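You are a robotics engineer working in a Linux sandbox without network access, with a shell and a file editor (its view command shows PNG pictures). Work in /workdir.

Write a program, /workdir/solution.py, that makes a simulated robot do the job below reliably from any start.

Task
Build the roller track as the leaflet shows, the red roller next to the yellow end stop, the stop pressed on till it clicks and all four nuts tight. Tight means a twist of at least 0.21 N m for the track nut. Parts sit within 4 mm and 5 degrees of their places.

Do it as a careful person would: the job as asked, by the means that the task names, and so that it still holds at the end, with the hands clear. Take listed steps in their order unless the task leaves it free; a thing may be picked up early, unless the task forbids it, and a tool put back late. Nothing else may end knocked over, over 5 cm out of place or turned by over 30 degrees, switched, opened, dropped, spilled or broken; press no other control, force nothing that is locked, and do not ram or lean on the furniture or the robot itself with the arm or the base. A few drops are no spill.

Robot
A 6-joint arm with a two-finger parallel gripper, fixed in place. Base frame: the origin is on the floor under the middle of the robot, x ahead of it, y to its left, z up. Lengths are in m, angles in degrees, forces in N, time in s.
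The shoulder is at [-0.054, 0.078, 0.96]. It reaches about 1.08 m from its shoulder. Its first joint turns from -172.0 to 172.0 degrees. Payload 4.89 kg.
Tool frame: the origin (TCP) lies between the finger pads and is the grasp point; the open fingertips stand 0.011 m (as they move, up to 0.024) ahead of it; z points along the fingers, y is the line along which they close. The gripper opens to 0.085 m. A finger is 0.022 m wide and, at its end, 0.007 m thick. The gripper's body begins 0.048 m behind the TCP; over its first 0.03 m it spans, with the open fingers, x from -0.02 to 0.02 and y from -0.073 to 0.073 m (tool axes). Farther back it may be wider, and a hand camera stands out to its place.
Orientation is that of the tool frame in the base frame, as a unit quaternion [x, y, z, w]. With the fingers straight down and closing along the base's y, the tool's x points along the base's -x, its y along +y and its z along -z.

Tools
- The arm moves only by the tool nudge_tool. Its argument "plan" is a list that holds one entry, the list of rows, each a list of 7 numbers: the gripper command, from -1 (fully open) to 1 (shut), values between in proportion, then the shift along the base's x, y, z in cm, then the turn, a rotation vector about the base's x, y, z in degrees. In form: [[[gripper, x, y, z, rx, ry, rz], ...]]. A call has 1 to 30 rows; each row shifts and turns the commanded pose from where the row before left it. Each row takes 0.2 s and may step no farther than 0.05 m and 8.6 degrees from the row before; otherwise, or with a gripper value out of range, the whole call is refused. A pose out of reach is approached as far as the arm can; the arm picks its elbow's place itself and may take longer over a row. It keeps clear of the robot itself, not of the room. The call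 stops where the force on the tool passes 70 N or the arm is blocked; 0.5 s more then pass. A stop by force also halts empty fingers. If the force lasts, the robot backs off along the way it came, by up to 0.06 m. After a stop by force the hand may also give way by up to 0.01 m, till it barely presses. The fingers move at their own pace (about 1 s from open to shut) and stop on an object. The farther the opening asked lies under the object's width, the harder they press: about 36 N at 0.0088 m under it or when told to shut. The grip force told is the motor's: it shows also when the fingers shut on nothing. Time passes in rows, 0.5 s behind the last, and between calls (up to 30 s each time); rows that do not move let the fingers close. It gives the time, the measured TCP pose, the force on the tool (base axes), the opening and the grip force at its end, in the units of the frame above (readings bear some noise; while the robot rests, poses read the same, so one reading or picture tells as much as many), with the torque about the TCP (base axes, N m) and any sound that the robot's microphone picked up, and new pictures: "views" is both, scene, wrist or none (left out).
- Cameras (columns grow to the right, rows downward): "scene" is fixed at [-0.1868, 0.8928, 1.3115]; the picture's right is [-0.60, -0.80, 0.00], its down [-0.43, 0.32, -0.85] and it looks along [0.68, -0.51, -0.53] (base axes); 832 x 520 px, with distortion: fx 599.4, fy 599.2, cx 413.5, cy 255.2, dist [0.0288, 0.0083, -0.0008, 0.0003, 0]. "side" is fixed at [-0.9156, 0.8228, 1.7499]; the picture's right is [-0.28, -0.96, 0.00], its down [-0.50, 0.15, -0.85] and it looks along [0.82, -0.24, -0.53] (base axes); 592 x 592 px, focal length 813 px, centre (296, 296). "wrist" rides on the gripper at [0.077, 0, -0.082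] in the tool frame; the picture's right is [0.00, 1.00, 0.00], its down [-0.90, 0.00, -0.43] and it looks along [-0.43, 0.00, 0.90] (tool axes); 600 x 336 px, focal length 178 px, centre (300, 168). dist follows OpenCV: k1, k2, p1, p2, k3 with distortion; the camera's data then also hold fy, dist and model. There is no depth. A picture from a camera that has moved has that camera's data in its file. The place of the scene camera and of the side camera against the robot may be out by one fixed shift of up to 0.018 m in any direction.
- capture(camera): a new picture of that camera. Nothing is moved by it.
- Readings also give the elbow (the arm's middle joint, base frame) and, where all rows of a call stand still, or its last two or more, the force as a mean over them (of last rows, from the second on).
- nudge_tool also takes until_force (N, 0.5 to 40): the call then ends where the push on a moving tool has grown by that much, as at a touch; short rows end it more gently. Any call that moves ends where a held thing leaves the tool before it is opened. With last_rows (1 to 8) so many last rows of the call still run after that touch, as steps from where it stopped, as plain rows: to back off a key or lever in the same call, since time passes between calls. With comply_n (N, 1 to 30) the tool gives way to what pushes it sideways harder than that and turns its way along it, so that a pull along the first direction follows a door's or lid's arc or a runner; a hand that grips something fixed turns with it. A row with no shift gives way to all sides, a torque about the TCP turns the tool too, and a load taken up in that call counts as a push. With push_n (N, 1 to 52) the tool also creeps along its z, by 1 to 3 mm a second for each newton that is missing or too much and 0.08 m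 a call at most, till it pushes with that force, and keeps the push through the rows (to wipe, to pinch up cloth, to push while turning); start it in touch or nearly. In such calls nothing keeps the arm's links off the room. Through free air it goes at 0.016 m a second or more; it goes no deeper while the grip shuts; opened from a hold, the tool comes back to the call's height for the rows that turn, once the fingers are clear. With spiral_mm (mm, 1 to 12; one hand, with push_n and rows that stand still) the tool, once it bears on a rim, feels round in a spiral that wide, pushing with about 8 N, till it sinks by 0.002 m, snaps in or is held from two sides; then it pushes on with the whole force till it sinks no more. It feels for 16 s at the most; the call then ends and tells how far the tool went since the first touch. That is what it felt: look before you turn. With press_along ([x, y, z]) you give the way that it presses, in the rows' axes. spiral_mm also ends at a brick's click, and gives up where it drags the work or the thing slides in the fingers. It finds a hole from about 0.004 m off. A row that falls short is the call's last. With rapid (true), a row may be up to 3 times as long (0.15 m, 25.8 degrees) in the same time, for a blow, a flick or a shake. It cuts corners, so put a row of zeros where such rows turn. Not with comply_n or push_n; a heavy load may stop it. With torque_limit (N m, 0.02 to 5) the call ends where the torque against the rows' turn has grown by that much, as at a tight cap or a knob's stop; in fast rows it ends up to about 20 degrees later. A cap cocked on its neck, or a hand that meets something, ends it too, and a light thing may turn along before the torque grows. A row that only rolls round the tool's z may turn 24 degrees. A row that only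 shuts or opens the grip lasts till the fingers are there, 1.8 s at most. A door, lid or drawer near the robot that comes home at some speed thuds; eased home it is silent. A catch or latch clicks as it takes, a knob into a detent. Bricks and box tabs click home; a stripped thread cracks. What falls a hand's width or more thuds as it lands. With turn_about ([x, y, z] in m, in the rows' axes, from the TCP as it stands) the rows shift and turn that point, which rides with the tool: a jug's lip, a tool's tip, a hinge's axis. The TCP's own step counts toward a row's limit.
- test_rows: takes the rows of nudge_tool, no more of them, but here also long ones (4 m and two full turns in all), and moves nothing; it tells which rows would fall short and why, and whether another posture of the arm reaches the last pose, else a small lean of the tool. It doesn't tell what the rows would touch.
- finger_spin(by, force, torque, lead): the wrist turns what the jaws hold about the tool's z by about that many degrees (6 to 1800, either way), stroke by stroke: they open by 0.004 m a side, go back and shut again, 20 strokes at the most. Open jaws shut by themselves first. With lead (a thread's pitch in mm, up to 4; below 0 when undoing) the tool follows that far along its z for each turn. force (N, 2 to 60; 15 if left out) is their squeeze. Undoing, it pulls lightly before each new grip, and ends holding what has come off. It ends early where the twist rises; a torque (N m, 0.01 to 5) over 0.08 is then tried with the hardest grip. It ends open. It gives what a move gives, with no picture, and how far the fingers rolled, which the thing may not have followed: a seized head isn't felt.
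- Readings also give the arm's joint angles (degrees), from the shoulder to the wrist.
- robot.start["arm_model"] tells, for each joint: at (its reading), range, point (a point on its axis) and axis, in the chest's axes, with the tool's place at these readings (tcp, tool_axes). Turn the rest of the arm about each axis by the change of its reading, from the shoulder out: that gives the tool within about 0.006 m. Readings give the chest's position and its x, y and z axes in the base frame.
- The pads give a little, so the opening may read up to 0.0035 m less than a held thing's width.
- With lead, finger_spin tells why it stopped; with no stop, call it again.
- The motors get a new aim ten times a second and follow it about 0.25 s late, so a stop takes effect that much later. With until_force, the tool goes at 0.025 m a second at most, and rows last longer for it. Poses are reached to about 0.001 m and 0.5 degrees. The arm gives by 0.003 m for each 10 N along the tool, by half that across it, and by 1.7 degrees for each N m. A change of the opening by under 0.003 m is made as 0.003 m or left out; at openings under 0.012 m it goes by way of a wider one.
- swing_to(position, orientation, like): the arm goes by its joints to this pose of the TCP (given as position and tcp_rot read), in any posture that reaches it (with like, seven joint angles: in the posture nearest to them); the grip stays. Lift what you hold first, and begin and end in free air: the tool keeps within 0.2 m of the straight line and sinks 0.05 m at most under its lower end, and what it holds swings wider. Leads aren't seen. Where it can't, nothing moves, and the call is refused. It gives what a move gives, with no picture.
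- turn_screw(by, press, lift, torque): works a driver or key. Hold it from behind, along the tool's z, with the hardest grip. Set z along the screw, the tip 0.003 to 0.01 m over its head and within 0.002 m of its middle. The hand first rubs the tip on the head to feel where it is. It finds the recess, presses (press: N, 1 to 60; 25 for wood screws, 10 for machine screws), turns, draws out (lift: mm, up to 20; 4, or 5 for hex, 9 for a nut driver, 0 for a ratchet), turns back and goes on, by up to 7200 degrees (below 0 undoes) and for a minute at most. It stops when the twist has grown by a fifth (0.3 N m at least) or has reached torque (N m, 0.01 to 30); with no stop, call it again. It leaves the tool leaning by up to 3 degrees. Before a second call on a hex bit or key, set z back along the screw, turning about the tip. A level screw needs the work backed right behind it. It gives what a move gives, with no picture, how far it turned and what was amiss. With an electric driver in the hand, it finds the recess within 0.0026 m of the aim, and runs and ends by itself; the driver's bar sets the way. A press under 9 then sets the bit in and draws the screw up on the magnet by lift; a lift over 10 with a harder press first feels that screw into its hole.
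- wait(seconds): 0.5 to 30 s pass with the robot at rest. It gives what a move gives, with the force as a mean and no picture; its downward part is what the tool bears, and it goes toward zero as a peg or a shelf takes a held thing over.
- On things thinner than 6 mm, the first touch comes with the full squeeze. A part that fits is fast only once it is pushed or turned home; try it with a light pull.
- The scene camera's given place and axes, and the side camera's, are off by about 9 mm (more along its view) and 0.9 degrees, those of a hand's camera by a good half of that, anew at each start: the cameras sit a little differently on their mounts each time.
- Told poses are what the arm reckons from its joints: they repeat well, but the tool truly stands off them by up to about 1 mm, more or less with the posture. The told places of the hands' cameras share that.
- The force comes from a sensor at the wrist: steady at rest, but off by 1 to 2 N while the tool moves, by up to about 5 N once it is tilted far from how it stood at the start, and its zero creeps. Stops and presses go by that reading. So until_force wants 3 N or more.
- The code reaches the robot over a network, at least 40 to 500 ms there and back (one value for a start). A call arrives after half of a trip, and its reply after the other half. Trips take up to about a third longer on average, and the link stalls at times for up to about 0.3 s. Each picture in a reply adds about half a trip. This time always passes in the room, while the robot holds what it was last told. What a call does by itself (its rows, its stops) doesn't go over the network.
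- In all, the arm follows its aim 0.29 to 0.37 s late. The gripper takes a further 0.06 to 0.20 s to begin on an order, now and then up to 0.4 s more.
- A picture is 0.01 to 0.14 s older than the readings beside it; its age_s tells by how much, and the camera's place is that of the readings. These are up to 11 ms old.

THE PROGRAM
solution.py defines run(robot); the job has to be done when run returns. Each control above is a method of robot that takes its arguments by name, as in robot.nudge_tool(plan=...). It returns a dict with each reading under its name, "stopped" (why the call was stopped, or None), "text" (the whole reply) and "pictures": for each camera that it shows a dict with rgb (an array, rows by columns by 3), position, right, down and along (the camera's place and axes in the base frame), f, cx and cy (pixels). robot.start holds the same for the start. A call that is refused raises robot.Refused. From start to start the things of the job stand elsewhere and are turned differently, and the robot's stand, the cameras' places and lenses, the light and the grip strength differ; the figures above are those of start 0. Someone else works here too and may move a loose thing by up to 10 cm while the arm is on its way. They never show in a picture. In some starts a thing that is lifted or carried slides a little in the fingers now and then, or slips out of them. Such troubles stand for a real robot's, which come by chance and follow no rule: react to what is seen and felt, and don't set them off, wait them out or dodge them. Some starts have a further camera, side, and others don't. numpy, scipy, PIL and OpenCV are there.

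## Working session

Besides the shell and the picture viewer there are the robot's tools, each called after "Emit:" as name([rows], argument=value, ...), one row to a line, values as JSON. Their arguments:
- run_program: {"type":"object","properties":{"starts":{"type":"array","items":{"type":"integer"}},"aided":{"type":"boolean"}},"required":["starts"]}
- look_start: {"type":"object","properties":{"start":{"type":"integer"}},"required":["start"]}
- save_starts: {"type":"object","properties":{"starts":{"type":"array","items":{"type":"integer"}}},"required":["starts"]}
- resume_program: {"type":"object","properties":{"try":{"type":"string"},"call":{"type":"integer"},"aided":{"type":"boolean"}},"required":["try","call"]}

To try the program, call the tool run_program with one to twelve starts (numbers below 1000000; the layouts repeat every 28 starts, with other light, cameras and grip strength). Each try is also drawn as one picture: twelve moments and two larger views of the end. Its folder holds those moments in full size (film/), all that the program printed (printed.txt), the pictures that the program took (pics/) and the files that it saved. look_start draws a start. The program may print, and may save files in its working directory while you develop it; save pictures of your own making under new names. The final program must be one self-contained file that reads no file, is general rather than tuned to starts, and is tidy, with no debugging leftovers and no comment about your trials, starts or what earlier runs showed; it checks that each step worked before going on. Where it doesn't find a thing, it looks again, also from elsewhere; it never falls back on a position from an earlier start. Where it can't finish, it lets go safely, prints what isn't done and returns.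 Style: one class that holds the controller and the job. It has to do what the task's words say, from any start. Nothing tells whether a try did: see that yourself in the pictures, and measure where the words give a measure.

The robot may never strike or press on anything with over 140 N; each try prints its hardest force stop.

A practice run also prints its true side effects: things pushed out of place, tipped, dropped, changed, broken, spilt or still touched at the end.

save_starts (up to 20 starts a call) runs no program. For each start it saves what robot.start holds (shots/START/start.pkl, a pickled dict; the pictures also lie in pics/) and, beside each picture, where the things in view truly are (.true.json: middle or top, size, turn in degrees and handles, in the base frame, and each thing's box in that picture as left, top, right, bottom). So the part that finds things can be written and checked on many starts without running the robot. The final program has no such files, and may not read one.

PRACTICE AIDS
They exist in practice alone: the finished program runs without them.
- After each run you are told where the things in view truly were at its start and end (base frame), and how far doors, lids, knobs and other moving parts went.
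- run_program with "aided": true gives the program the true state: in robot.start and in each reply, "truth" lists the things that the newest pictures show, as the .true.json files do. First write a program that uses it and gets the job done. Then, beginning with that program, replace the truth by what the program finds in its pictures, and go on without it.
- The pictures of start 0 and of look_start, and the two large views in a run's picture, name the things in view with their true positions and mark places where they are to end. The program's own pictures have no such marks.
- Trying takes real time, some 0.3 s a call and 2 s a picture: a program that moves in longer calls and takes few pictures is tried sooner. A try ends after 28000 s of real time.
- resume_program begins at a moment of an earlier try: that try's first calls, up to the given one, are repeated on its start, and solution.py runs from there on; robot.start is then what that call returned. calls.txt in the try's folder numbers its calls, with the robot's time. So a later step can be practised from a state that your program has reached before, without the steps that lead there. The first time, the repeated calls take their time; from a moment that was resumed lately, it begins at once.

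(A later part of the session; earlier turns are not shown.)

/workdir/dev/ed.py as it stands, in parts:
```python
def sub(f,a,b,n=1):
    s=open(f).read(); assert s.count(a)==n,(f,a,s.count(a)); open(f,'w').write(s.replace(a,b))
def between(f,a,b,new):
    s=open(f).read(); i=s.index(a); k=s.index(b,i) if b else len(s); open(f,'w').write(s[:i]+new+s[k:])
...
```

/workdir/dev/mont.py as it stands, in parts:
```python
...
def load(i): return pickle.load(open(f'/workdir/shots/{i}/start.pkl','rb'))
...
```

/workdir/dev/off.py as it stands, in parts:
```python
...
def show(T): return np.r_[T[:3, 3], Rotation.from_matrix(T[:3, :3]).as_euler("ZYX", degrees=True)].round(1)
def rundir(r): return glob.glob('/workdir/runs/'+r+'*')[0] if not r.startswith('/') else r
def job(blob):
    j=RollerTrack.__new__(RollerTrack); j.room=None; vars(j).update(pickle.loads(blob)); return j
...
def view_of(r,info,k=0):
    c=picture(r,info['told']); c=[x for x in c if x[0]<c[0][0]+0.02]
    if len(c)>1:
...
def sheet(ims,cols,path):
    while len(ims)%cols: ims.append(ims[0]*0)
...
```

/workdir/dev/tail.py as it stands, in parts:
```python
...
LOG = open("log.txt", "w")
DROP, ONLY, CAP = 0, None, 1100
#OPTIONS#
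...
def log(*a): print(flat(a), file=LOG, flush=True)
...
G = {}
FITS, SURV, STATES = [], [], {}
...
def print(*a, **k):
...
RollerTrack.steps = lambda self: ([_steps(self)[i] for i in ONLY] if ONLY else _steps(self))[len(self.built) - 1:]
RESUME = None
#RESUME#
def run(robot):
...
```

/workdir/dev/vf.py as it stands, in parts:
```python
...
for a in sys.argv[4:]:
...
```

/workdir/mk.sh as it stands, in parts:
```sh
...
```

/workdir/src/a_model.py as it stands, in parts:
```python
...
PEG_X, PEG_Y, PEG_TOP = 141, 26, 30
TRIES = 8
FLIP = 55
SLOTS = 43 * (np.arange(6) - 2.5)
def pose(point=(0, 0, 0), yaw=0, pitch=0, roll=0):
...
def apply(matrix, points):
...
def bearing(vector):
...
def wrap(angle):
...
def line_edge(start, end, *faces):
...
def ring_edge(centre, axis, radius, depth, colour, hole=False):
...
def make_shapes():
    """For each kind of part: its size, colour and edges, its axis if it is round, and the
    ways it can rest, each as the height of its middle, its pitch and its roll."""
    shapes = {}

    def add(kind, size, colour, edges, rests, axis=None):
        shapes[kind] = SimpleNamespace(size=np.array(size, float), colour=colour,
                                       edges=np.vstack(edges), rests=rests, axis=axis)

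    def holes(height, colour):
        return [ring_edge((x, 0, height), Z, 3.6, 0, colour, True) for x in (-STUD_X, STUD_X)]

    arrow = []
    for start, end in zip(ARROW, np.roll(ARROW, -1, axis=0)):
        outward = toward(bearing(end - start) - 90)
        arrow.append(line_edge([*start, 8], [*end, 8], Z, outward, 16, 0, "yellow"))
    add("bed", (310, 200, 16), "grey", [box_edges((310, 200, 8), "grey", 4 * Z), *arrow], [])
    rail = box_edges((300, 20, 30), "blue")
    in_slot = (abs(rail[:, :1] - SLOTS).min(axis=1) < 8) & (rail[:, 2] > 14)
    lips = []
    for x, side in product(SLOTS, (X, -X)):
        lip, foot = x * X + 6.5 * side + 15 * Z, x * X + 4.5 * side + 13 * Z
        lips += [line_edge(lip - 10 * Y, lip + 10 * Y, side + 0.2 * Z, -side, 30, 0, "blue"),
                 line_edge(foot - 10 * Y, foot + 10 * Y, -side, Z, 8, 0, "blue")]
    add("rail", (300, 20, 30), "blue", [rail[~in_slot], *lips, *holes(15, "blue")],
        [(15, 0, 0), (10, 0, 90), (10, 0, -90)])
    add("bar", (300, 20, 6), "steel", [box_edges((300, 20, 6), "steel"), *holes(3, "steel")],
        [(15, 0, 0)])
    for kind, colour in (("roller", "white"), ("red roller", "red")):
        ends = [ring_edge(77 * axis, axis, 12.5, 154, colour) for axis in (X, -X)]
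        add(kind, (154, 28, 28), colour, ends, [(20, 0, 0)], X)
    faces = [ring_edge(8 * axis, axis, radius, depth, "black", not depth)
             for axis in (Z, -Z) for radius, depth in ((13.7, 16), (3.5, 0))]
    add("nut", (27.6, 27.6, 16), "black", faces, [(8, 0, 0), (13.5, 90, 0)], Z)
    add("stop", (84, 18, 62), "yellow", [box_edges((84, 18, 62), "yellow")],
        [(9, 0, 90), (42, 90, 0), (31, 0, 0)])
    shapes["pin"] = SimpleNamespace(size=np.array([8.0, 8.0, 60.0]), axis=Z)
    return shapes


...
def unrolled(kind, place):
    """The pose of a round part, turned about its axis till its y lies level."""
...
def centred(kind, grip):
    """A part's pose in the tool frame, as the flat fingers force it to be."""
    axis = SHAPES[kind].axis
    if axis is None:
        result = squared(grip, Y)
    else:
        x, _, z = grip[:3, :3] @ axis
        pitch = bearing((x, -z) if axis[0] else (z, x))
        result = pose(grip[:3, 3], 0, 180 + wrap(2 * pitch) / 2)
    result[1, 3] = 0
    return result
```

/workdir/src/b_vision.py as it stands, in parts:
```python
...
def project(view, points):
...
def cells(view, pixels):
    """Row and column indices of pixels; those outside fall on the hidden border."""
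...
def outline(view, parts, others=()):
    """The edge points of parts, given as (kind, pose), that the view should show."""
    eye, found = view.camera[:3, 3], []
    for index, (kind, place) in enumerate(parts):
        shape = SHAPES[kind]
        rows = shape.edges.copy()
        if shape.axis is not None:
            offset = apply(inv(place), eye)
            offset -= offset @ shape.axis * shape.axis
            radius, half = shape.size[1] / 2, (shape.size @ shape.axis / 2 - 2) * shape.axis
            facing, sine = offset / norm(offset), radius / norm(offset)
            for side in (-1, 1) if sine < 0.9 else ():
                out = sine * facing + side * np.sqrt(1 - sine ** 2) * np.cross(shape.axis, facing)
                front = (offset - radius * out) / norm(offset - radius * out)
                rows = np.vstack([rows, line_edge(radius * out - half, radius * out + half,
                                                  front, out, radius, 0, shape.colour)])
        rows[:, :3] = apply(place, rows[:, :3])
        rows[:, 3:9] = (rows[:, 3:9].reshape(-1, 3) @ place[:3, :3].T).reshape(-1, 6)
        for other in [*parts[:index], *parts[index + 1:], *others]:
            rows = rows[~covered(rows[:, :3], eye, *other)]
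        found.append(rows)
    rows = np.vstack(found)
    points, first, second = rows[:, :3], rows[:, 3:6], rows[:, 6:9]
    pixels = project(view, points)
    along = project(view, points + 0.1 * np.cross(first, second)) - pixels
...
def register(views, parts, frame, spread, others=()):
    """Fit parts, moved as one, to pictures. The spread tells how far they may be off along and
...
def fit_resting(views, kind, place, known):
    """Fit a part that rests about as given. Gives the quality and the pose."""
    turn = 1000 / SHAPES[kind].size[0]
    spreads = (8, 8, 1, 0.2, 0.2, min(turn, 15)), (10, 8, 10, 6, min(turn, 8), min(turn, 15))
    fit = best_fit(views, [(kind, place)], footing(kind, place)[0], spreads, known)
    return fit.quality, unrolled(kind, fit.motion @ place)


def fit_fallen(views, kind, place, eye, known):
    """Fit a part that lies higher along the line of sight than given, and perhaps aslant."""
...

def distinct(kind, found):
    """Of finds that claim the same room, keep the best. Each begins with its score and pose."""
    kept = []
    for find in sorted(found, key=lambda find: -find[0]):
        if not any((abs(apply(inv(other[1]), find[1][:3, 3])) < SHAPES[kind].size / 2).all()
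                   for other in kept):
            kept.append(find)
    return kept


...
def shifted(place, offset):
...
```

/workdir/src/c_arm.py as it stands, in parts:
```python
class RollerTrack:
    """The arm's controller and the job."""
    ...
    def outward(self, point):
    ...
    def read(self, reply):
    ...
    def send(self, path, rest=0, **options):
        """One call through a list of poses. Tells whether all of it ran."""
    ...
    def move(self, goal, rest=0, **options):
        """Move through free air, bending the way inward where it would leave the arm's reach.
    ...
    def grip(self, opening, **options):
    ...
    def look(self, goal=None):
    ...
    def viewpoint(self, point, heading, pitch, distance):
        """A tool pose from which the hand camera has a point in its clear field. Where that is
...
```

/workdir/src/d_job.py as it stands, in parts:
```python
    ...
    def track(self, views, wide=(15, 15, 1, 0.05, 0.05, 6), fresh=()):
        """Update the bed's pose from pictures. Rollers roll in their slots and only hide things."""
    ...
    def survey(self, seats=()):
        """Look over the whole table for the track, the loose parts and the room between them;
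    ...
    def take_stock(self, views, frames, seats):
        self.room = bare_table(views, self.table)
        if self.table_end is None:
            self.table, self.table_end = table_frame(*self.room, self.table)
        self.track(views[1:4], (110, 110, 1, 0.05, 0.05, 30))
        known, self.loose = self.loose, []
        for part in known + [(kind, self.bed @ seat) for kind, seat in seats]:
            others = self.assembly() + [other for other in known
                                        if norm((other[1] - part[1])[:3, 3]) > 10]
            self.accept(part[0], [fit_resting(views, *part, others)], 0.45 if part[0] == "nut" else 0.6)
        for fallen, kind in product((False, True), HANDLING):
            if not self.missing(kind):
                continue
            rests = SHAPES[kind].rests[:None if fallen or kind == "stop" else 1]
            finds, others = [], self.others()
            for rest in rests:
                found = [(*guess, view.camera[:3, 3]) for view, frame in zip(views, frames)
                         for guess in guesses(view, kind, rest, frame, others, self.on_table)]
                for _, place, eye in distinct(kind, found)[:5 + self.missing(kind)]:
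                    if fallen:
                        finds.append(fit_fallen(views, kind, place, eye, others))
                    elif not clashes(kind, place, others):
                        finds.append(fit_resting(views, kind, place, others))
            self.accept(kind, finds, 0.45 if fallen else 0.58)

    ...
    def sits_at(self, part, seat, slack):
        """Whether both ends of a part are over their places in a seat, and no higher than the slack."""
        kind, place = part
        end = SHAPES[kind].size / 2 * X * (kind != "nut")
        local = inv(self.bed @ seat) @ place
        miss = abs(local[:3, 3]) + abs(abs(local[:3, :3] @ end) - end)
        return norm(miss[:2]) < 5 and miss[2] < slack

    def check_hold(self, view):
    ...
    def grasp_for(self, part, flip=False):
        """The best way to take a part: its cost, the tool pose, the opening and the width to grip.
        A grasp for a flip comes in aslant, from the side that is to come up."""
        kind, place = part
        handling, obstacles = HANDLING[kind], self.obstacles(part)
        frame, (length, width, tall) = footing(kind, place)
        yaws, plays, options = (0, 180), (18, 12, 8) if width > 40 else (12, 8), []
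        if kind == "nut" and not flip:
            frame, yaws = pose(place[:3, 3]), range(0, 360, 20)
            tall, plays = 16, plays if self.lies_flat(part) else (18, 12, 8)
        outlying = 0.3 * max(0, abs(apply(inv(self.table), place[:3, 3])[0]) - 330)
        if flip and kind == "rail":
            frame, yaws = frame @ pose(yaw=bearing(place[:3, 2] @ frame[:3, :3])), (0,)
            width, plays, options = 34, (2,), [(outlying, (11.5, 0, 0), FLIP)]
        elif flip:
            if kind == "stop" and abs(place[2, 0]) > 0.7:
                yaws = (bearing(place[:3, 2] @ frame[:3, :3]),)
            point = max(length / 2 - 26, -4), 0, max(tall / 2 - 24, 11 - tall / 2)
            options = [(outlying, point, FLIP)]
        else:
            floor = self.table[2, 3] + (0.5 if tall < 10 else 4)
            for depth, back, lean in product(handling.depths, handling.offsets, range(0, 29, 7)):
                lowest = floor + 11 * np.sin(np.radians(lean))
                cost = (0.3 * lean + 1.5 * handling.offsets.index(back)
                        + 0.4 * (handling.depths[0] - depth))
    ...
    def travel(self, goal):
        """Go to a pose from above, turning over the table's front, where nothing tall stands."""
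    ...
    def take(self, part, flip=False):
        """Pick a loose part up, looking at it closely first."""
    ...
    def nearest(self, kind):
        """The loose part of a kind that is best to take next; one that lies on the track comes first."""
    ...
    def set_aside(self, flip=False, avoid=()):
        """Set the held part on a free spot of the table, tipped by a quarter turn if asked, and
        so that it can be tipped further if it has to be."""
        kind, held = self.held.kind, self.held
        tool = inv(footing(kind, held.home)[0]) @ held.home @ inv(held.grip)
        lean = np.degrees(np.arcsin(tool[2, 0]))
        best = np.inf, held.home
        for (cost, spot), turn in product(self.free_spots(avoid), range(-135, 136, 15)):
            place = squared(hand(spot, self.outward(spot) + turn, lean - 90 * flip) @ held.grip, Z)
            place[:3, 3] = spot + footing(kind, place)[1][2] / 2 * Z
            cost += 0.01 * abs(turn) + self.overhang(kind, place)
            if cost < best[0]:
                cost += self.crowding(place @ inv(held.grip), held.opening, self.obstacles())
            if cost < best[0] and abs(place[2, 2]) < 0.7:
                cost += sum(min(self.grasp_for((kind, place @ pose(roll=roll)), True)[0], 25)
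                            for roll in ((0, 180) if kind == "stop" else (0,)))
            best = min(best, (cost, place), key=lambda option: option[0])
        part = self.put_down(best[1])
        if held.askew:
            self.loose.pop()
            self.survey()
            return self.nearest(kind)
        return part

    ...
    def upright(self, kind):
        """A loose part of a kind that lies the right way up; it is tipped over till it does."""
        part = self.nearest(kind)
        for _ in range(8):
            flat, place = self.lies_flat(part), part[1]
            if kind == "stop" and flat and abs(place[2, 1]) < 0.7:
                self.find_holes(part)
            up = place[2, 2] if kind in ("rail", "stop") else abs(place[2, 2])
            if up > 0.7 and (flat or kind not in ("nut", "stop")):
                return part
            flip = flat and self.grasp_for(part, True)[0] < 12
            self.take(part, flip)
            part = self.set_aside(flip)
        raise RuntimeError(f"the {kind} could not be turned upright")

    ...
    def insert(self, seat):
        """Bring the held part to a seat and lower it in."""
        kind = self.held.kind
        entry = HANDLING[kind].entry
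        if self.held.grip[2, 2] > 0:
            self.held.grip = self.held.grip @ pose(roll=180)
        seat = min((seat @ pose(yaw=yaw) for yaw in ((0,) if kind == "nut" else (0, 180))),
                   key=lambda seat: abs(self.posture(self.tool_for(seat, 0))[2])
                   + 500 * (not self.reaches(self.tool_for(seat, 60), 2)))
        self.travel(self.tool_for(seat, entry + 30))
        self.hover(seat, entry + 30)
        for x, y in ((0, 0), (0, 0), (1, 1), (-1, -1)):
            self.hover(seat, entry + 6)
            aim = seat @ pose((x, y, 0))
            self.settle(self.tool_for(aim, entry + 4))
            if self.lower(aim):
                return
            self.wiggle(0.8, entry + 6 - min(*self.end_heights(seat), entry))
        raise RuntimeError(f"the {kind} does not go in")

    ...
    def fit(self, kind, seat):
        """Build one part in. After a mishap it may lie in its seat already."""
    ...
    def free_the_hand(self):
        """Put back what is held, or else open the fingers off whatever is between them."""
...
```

```bash
cd /workdir && cat dev/ed.py && python - <<'E'
exec(open('dev/ed.py').read())
sub(A,'''    """For each kind of part: its size, colour and edges, its axis if it is round, and the
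    ways it can rest, each as the height of its middle, its pitch and its roll."""
    shapes = {}

    def add(kind, size, colour, edges, rests, axis=None):
        shapes[kind] = SimpleNamespace(size=np.array(size, float), colour=colour,
                                       edges=np.vstack(edges), rests=rests, axis=axis)
''','''    """For each kind of part: its size, colour and edges; the ways it can rest, each as the height
    of its middle, its pitch and its roll; and if it is round, its axis and its barrel's ends."""
    shapes = {}

    def add(kind, size, colour, edges, rests, axis=None, barrel=None):
        shapes[kind] = SimpleNamespace(size=np.array(size, float), colour=colour, rests=rests,
                                       edges=np.vstack(edges), axis=axis, barrel=barrel)
''')
sub(A,'''[(20, 0, 0)], X)
    faces = [ring_edge(8 * axis, axis, radius, depth, "black", not depth)
             for axis in (Z, -Z) for radius, depth in ((13.7, 16), (3.5, 0))]
    add("nut", (27.6, 27.6, 16), "black", faces, [(8, 0, 0), (13.5, 90, 0)], Z)
''','''[(20, 0, 0)], X, (-75, 75))
    knob = [ring_edge(8 * Z, Z, 13.6, 10.5, "black"), ring_edge(8 * Z, Z, 3.7, 0, "black", True),
            ring_edge(-2.5 * Z, -Z, 13.6, 10.5, "black")]
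    boss = [ring_edge(-8 * Z, -Z, 7.5, 0, "yellow"), ring_edge(-8 * Z, -Z, 3.3, 0, "yellow", True)]
    add("nut", (27.6, 27.6, 16), "black", knob + boss,
        [(8, 0, 0), (8, 180, 0), (13.5, 90, 0), (13.5, -90, 0)], Z, (-2, 7.5))
''')
sub(B,'''            radius, half = shape.size[1] / 2, (shape.size @ shape.axis / 2 - 2) * shape.axis
''','''            radius, ends = shape.size[1] / 2, np.outer(shape.barrel, shape.axis)
''')
sub(B,'''                rows = np.vstack([rows, line_edge(radius * out - half, radius * out + half,
                                                  front, out, radius, 0, shape.colour)])
''','''                side = line_edge(*(radius * out + ends), front, out, radius, 0, shape.colour)
                rows = np.vstack([rows, side])
''')
sub(B,'''            for side in (-1, 1) if sine < 0.9 else ():
                out = sine * facing + side * np.sqrt''','''            for sign in (-1, 1) if sine < 0.9 else ():
                out = sine * facing + sign * np.sqrt''')
E
cat > dev/boss.py <<'E'
exec(open('/workdir/dev/off.py').read())
r='022_start123'
FS=pickle.load(open(rundir(r)+'/fits.pkl','rb')); SS=pickle.load(open(rundir(r)+'/surv.pkl','rb'))
s=[s for s in SS if s['n']==614][0]; j=job(s['state'])
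T={}
for i in s['views']:
    for t in i['truth']:
        if t['name']=='track nut' and t['tilt']>3: T[t['tilt']]=t
print(T)
ims=[]
for n,tilt in ((573,180),(627,90)):
    F=[F for F in FS if F['n']<=n and F['who']=='sight'][-1]; v=view_of(r,F['views'][0]); t=T[tilt]
    best=None
    for yaw in ((0,) if tilt==180 else (t['yaw'],t['yaw']+180)):
        p=pose(np.multiply(t['centre'],1000),yaw,tilt)
        f=register([v],[('nut',p)],pose(p[:3,3]),(4,4,1,5,5,8))
        print(n,yaw,f.quality,show(f.motion@p)[:3]-p[:3,3])
        if best is None or f.quality>best[0]: best=f.quality,f.motion@p
    sc=10;h=40;c=project(v,best[1][:3,3]).astype(int)
    im=cv2.resize((255*(v.rgb.clip(0,255)/255)**.6).astype('u1'),None,fx=sc,fy=sc,interpolation=cv2.INTER_CUBIC)
    for q in outline(v,[('nut',best[1])]).pixels: cv2.circle(im,tuple(((q+.5)*sc).astype(int).tolist()),3,(255,0,255),-1)
    ims.append(im[(c[1]-h)*sc:(c[1]+h)*sc,(c[0]-h)*sc:(c[0]+h)*sc])
sheet(ims,2,'v/a.png')
E
python dev/boss.py
```

```text
def sub(f,a,b,n=1):
    s=open(f).read(); assert s.count(a)==n,(f,a,s.count(a)); open(f,'w').write(s.replace(a,b))
def between(f,a,b,new):
    s=open(f).read(); i=s.index(a); k=s.index(b,i) if b else len(s); open(f,'w').write(s[:i]+new+s[k:])
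A,B,C,D,T='src/a_model.py','src/b_vision.py','src/c_arm.py','src/d_job.py','dev/tail.py'
{90: {'name': 'track nut', 'centre': [0.878, -0.017, 0.762], 'size': [0.028, 0.028, 0.016], 'yaw': -180.0, 'tilt': 90, 'foot_top_z': [0.744, 0.779]}, 180: {'name': 'track nut', 'centre': [0.721, -0.162, 0.748], 'size': [0.028, 0.028, 0.016], 'yaw': 52.0, 'tilt': 180, 'foot_top_z': [0.74, 0.756]}}
573 0 0.4519381022453308 [ 0.  -2.   0.3]
627 -180.0 0.20221898172582897 [ 3.  -1.   0.2]
627 0.0 0.4155868053436279 [ 2.4 -0.6  0. ]
```

View /workdir/v/a.png

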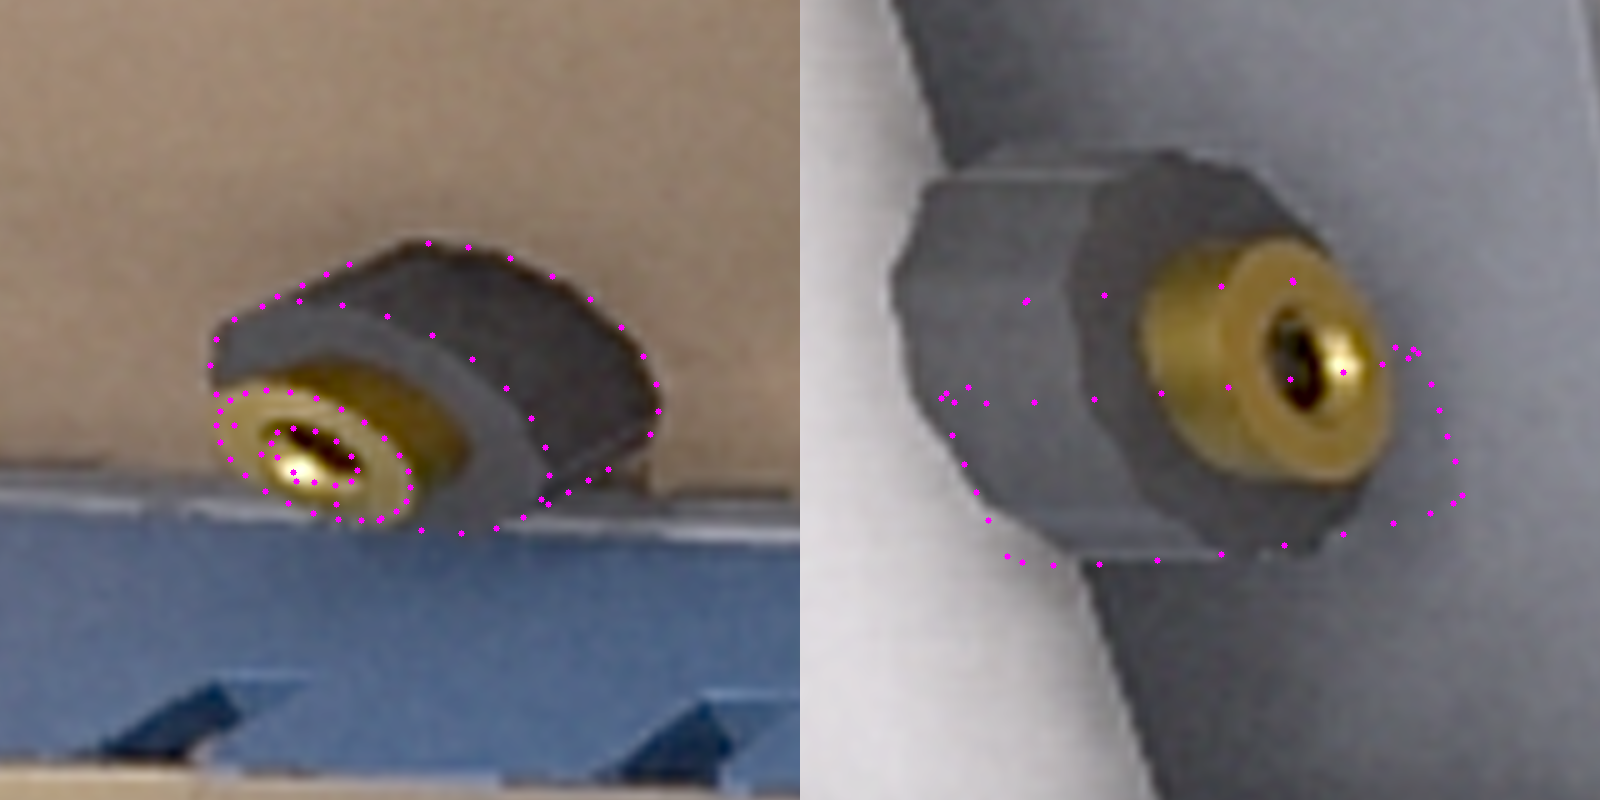

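```bash
cd /workdir && python - <<'E'
exec(open('dev/ed.py').read())
between(A,'    knob = [','    add("nut"','''    knob = [ring_edge(8 * Z, Z, 13.6, 11, "black"), ring_edge(8 * Z, Z, 3.75, 0, "black", True),
            ring_edge(-3 * Z, -Z, 13.6, 11, "black")]
    boss = [ring_edge(-8 * Z, -Z, 8, 0, "yellow"), ring_edge(-8 * Z, -Z, 4, 0, "yellow", True)]
''')
sub(A,'''        pitch = bearing((x, -z) if axis[0] else (z, x))
        result = pose(grip[:3, 3], 0, 180 + wrap(2 * pitch) / 2)
''','''        pitch = 180 + wrap(2 * bearing((x, -z))) / 2 if axis[0] else bearing((z, x))
        result = pose(grip[:3, 3], 0, pitch)
''')
sub(D,'''        if kind == "nut" and not flip:
''','''        if kind == "nut" and (not flip or place[2, 2] < -0.7):
''')
sub(D,'''            if kind == "stop" and abs(place[2, 0]) > 0.7:
''','''            if abs(place[2, 0]) > 0.7:
''')
sub(D,'''            if cost < best[0] and abs(place[2, 2]) < 0.7:
''','''            if cost < best[0] and place[2, 2] < 0.7:
''')
sub(D,'''            up = place[2, 2] if kind in ("rail", "stop") else abs(place[2, 2])
            if up > 0.7 and''','''            if place[2, 2] > 0.7 and''')
sub(D,'''        if self.held.grip[2, 2] > 0:
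            self.held.grip = self.held.grip @ pose(roll=180)
''','')
sub(D,'''        return norm(miss[:2]) < 5 and miss[2] < slack
''','''        return norm(miss[:2]) < 5 and miss[2] < slack and local[2, 2] > 0.9
''')
E
cat runs/022_start120/log.txt | cut -c1-170 | head -50; python dev/vf.py 022_start120 1.6 2 58:si 72:si 105:si 119:si
```

```text
mount [-1.6 -2.4 5.8 0.1 -0.3 0.0] bed [594.0 461.4 739.7 -48.4 0.0 0.0] miss 0.234 7
== 9 attempt rail 26.8
== 9 free_the_hand  26.8
14 survey 89s missing [] new rail [256 -24 15 90 0 0] rail [209 -27 15 90 0 0] roller [-418 8 21 79 0 0] roller [-249 -24 22 79 0 0] roller [-333 -9 21 79 0 0] roller [-2
20 take rail 20.0 37.5 32 [-0.6 0.0 -21.1 0.0 -0.1 -0.0] si.95
27 settle [-0.2 -87.6 76.9 -0.3 -0.1 0.2] ch.86 tr.94 ch.82 tr.96
37 lower True [0.5 -88.0 24.7 -0.1 0.2 0.2] [-1.0 -0.2 -2.2] ch.97 ch.94 ch.97
40 confirm rail 114.7 tr.94 co.63
== 40 attempt rail 114.7
46 take rail 20.0 37.7 32 [-0.4 0.0 -21.6 0.0 0.1 0.0] si.94
   !! forced drop 50 rail
TROUBLE 50 Fitting a rail: it slipped out of the fingers.
== 50 free_the_hand  132.5
56 survey 24s missing [] new rail [15 -4 18 176 0 -91] tr.49
TROUBLE 58 Fitting a rail: the rail is not where it was seen. si.34
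== 58 free_the_hand  176.2
64 survey 5s missing [] new  tr.59
TROUBLE 66 Fitting a rail: the rail is not where it was seen. si.35[-1.8 2.4 -0.2 -0.3 0.0]
== 66 free_the_hand  201.1
72 survey 5s missing [] new  tr.57
TROUBLE 74 Fitting a rail: the rail is not where it was seen. si.34[-2.7 3.3 -0.2 -0.0 -0.0]
== 74 free_the_hand  226.4
80 survey 5s missing [] new  tr.58
86 take rail 30.0 37.7 42 [-0.1 0.0 -16.2 -180.0 -0.1 -90.0] si.58
   !! forced drop 92 rail
   !! 92 stopped in row 19: the force on the tool passed its limit at []
94 put_down [-296.1 -174.4 10.0 -155.1 0.0 -90.0]
TROUBLE 97 Fitting a rail: the rail is not where it was seen. si.31
== 97 free_the_hand  277.8
103 survey 31s missing [] new  tr.64
TROUBLE 105 Fitting a rail: the rail is not where it was seen. si.33
== 105 free_the_hand  323.5
111 survey 25s missing [] new  tr.67
TROUBLE 113 Fitting a rail: the rail is not where it was seen. si.31
== 113 free_the_hand  370.6
119 survey 27s missing [] new  tr.67
127 take rail 30.0 37.7 42 [-0.2 0.0 -16.2 0.0 0.1 -90.0] si.54[-1.7 -0.1 -0.5 -0.0 0.0] si.65 si.65
   !! forced drop 130 rail
   !! 130  ['heard: thud']
TROUBLE 130 Fitting a rail: it slipped out of the fingers.
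TROUBLE 130 Not done, as a rail could not be fitted. Still to be fitted: 1 x rail, 5 x roller, 1 x red roller, 2 x bar, 4 x nut, 1 x stop
== 130 free_the_hand  432.1
DONE 2
```

View /workdir/v/a.png

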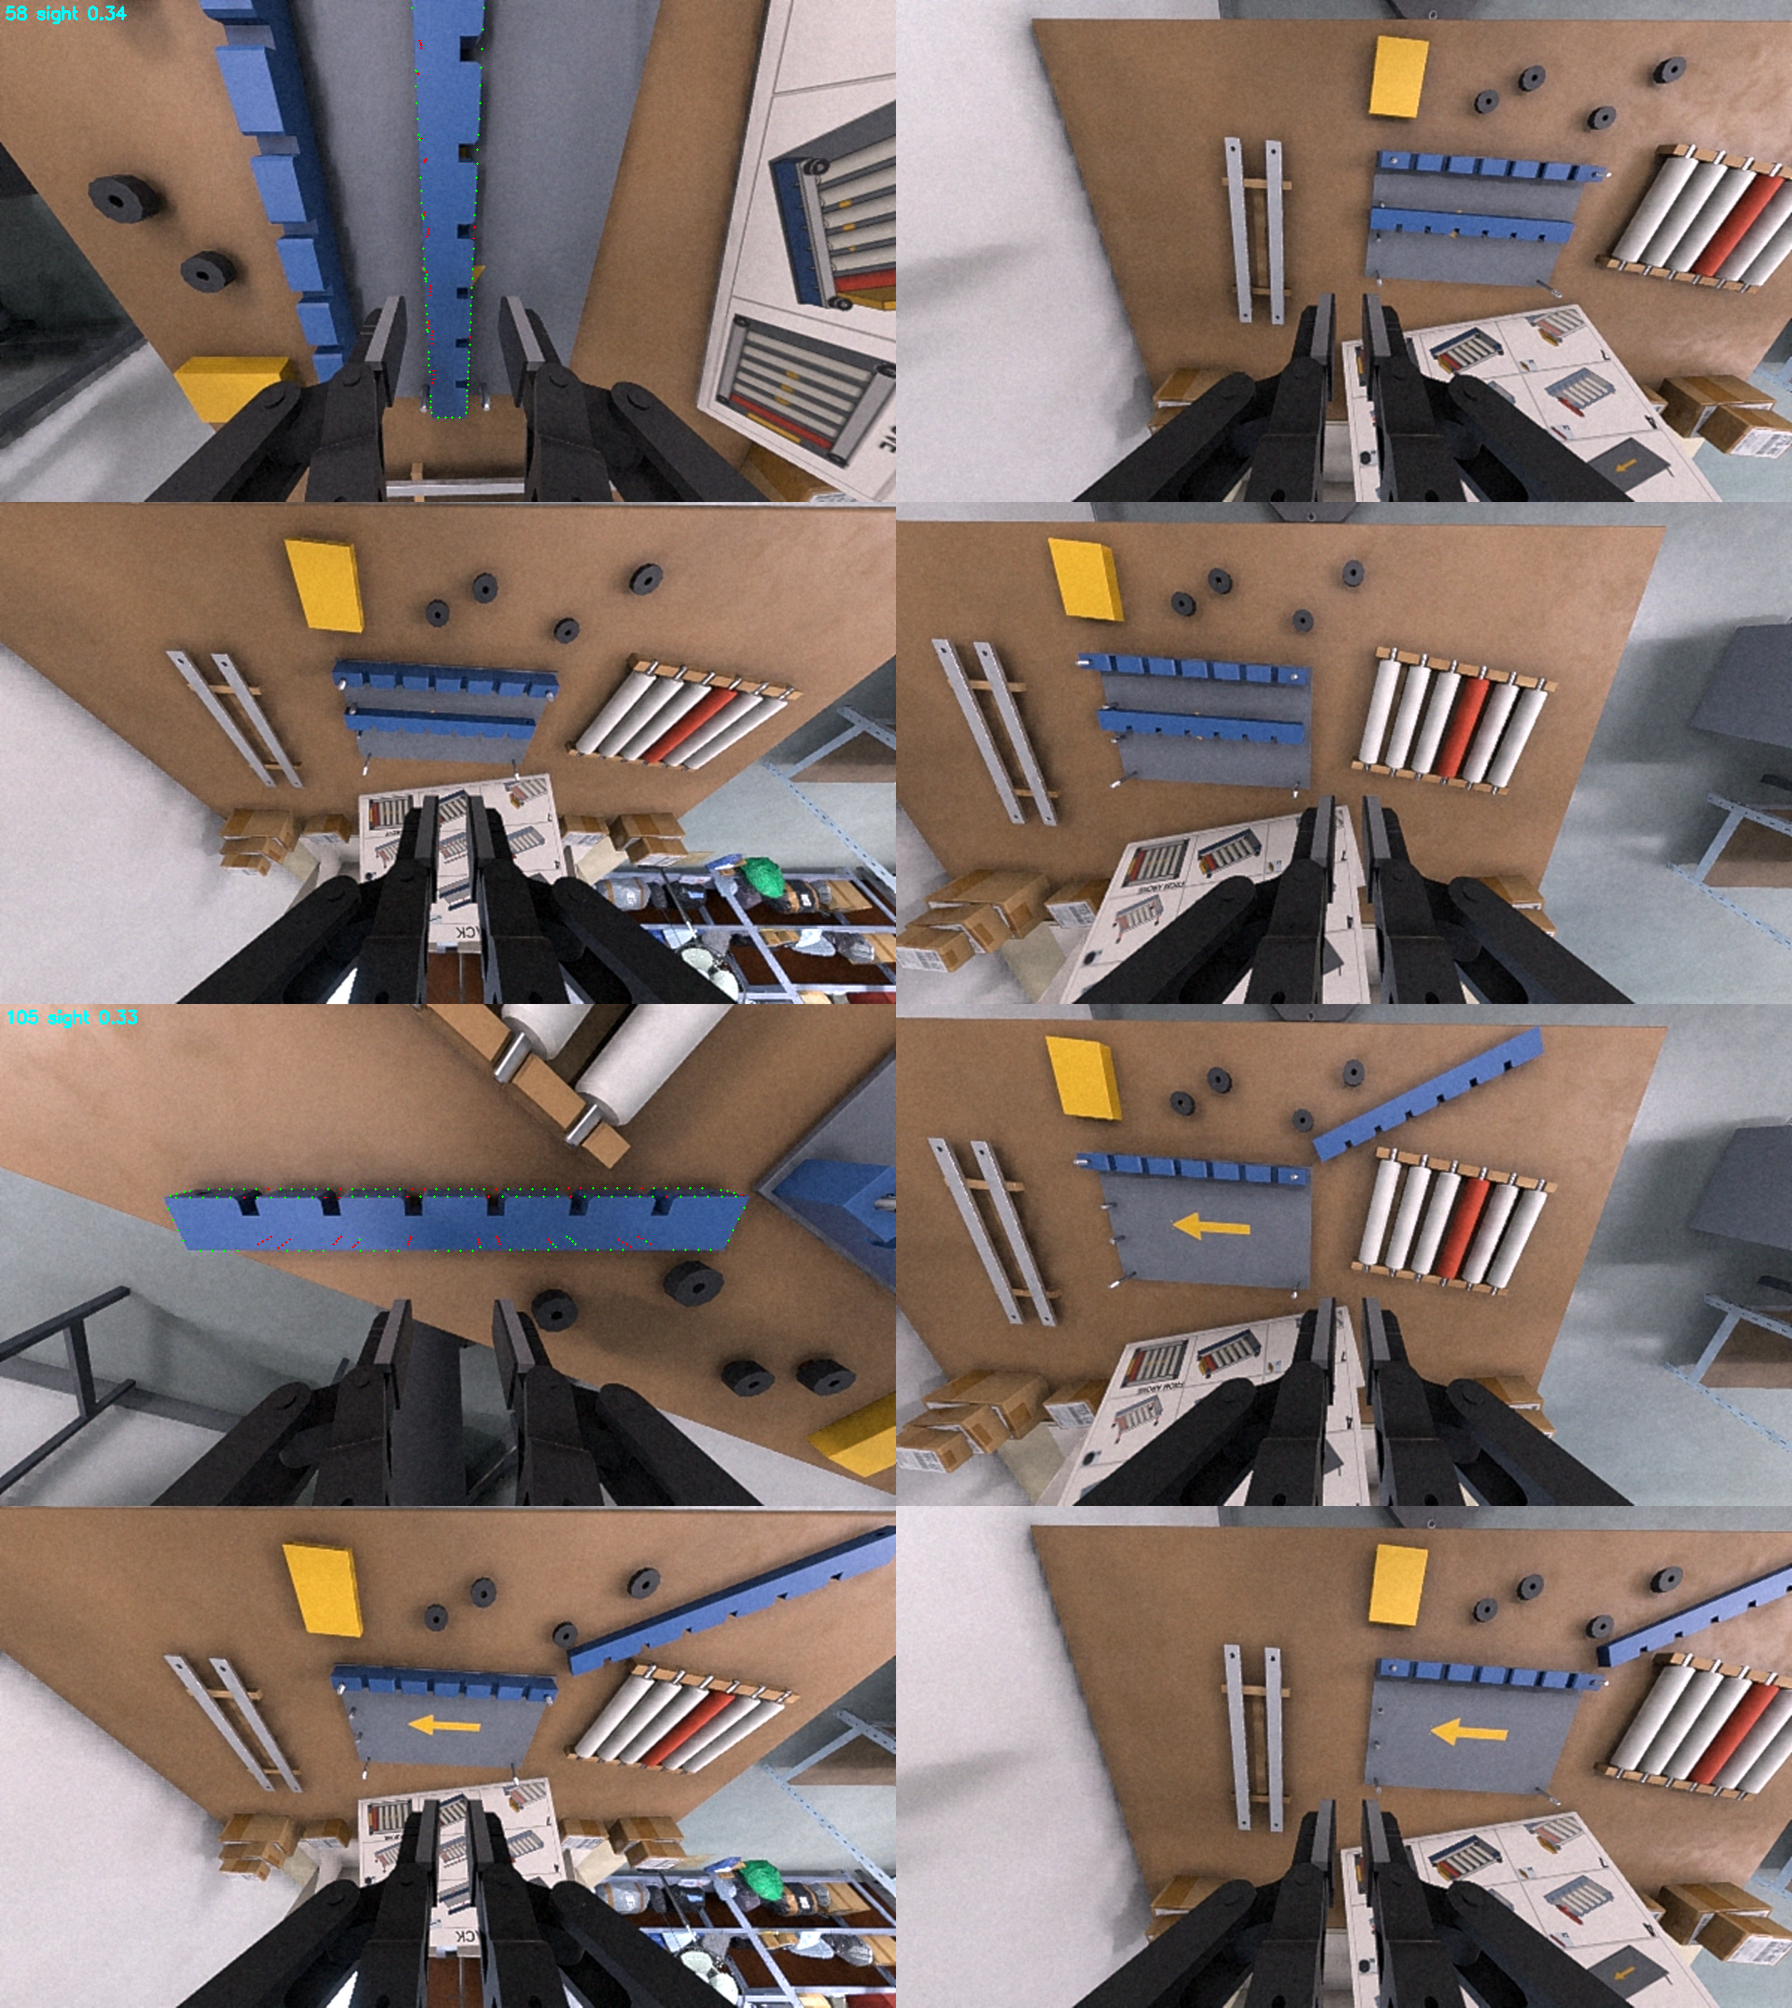

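```bash
cd /workdir && python - <<'E'
exec(open('dev/ed.py').read())
sub(A,'''        [(15, 0, 0), (10, 0, 90), (10, 0, -90)])''','''        [(15, 0, 0), (10, 0, 90)])''')
sub(A,'TRIES = 8','TRIES = 12')
sub(B,'''        rows = shape.edges.copy()
        if shape.axis is not None:
            offset = apply(inv(place), eye)
            offset -= offset @ shape.axis * shape.axis
''','''        rows, offset = shape.edges.copy(), apply(inv(place), eye)
        if shape.axis is None:
            near_face = rows[:, :3] * np.sign(offset) > shape.size / 2 - 2.5
            rows = rows[(near_face & (abs(offset) > shape.size / 2)).any(1) | (kind == "bed")]
        else:
            offset -= offset @ shape.axis * shape.axis
''')
sub(B,'''def distinct(kind, found):''','''def slots_up(views, place):
    """The pose of a rail that lies on its side, rolled so that its slots are at +z."""
    face, contrast = 10 * np.sign(place[2, 1]), 0
    for view, side in product(views, (1, -1)):
        slot, land = (cells(view, project(view, apply(place, [(x, face, 9 * side) for x in xs])))
                      for xs in (SLOTS, SLOTS * 0.9 + np.sign(SLOTS) * 18))
        seen = ~view.hidden[slot] & ~view.hidden[land]
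        contrast += side * norm(view.smooth[slot] - view.smooth[land], axis=1)[seen].sum()
    return place if contrast > 0 else place @ pose(roll=180)


def distinct(kind, found):''')
sub(B,'(SLOTS, SLOTS * 0.9 + np.sign(SLOTS) * 18))','(SLOTS, SLOTS + 20))')
sub(B,'''    return fit.quality, unrolled(kind, fit.motion @ place)


def fit_fallen''','''    place = unrolled(kind, fit.motion @ place)
    return fit.quality, slots_up(views, place) if kind == "rail" and place[2, 2] < 0.7 else place


def fit_fallen''')
sub(D,'''        self.track(views[1:4], (110, 110, 1, 0.05, 0.05, 30))
        known, self.loose = self.loose, []
        for part in known + [(kind, self.bed @ seat) for kind, seat in seats]:
''','''        with suppress(RuntimeError):
            self.track(views[1:4], (110, 110, 1, 0.05, 0.05, 30))
        known, self.loose = self.loose, []
        for part in known + [(kind, self.bed @ seat) for kind, seat in seats]:
''')
E
grep -n "bed\"" src/b_vision.py | head; python dev/sv.py 022_start120 56 103 119; python - <<'E'
exec(open('/workdir/dev/off.py').read())
for r in ('022_start120',):
    FS=pickle.load(open(rundir(r)+'/fits.pkl','rb'))
    for F in FS:
        if F['parts'][0][0]=='rail' or F['who']=='track':
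            vs=[view_of(r,i) for i in F['views']]; k,p=F['parts'][0]
            parts=F['parts']
            if k=='rail' and p[2,2]<.7: parts=[(k,slots_up(vs,F['motion']@p))]
            else: parts=[(k,F['motion']@p) for k,p in parts]
            f=register(vs,parts,F['frame'],(1,1,.5,.05,.05,.3),F['others'])
            print(F['n'],F['who'],round(F['quality'],2),round(f.quality,2),end=' | ')
E
```

```text
115:            rows = rows[(near_face & (abs(offset) > shape.size / 2)).any(1) | (kind == "bed")]
305:            fit = register([view], [("bed", place)], place, (14, 14, 20, 1.5, 1.5, 5))
022_start120 56 19s
022_start120 103 5s
022_start120 119 24s
3 surveys
14 track 0.89 0.89 | 16 sight 0.95 0.97 | 25 check_hold 0.86 0.85 | 25 track 0.94 0.94 | 26 check_hold 0.82 0.82 | 26 track 0.96 0.96 | 31 check_hold 0.97 0.97 | 35 check_hold 0.94 0.8 | 37 check_hold 0.97 0.97 | 40 track 0.94 0.94 | 40 confirm 0.63 0.6 | 42 sight 0.94 0.94 | 56 track 0.49 0.5 | 58 sight 0.34 1.0 | 64 track 0.59 0.59 | 66 sight 0.35 0.67 | 72 track 0.57 0.57 | 74 sight 0.34 0.67 | 80 track 0.58 0.57 | 82 sight 0.58 1.0 | 97 sight 0.31 0.57 | 103 track 0.64 0.64 | 105 sight 0.33 0.54 | 111 track 0.67 0.66 | 113 sight 0.31 0.59 | 119 track 0.67 0.67 | 121 sight 0.54 1.0 | 122 sight 0.65 1.0 | 123 sight 0.65 1.0 | 
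```

```bash
cd /workdir && python - <<'E'
exec(open('dev/ed.py').read())
sub(B,'''.any(1) | (kind == "bed")]''','''.any(1)]''')
sub(T,'DROP, ONLY, CAP = 0, None, 1100','DROP, ONLY, CAP, TEST = 0, None, 1100, None')
sub(T,'''RESUME = None
''','''def toss(j, part, where, roll=0, height=None):
    """practice only: carry a part somewhere and let it fall"""
    j.take(part); g = j.held.grip
    place = pose(where, bearing((j.tool @ g)[:3, 0]))
    j.travel(place @ inv(g))
    if roll: j.move(place @ pose(roll=roll) @ inv(g))
    if height is not None: j.move(shifted(j.aim, (j.table[2, 3] + height - (j.aim @ g)[2, 3]) * Z))
    o = j.width + 16; j.held = None; j.grip(o); j.send([j.aim], 4); j.move(shifted(j.aim, 40 * Z))
    log('TOSSED', part[0], apply(inv(j.table), where).round())
_attempt = RollerTrack.attempt
def attempt(j, kind, seat):
    rng = G['spy'].rng
    if TEST == 'rail' and len(j.built) == 2:
        part = j.nearest('rail'); where = part[1][:3, 3].copy() if rng.random() < .5 else j.bed[:3, 3] + 25 * Z
        toss(j, part, where, rng.choice([-50, 50]), 60); j.surveys = 0
    if TEST in ('nuts', 'nutdata') and len(j.built) == 11:
        for k in range(4 if TEST == 'nutdata' else 2):
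            where = apply(j.bed, (rng.uniform(-165, 165), rng.uniform(-120, 120), 70))
            try: toss(j, j.nearest('nut'), where)
            except RuntimeError as e: log('toss failed', str(e)); j.free_the_hand()
        j.surveys = 0
        if TEST == 'nutdata':
            j.survey([(kind, seat)]); out = []
            nuts = {tuple(np.round(t['centre'], 2)): t for i in SURV[-1]['views'] for t in i['truth'] if t['name'] == 'track nut'}
            for x, turn in product((-110, 0, 110), (-35, 35)):
                p = apply(j.bed, (x, 0, 30)); out.append(('scan', p, j.look(j.viewpoint(p, j.outward(p) + turn, -10, 230)).info))
            for t in nuts.values():
                p = np.multiply(t['centre'], 1000) + rng.uniform(-10, 10, 3)
                if p[2] > 700:
                    for turn, pitch in ((-50, -15), (0, 15), (50, -15)):
                        out.append((t, p, j.look(j.viewpoint(p, j.outward(p) + turn, pitch, 185)).info))
            pickle.dump(out, open('close.pkl', 'wb')); raise KeyError('data done')
    return _attempt(j, kind, seat)
RollerTrack.attempt = attempt
RESUME = None
''')
E
OPT="ONLY, TEST = [0, 1], 'rail'" sh mk.sh
```

```text
1761 solution.py
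```

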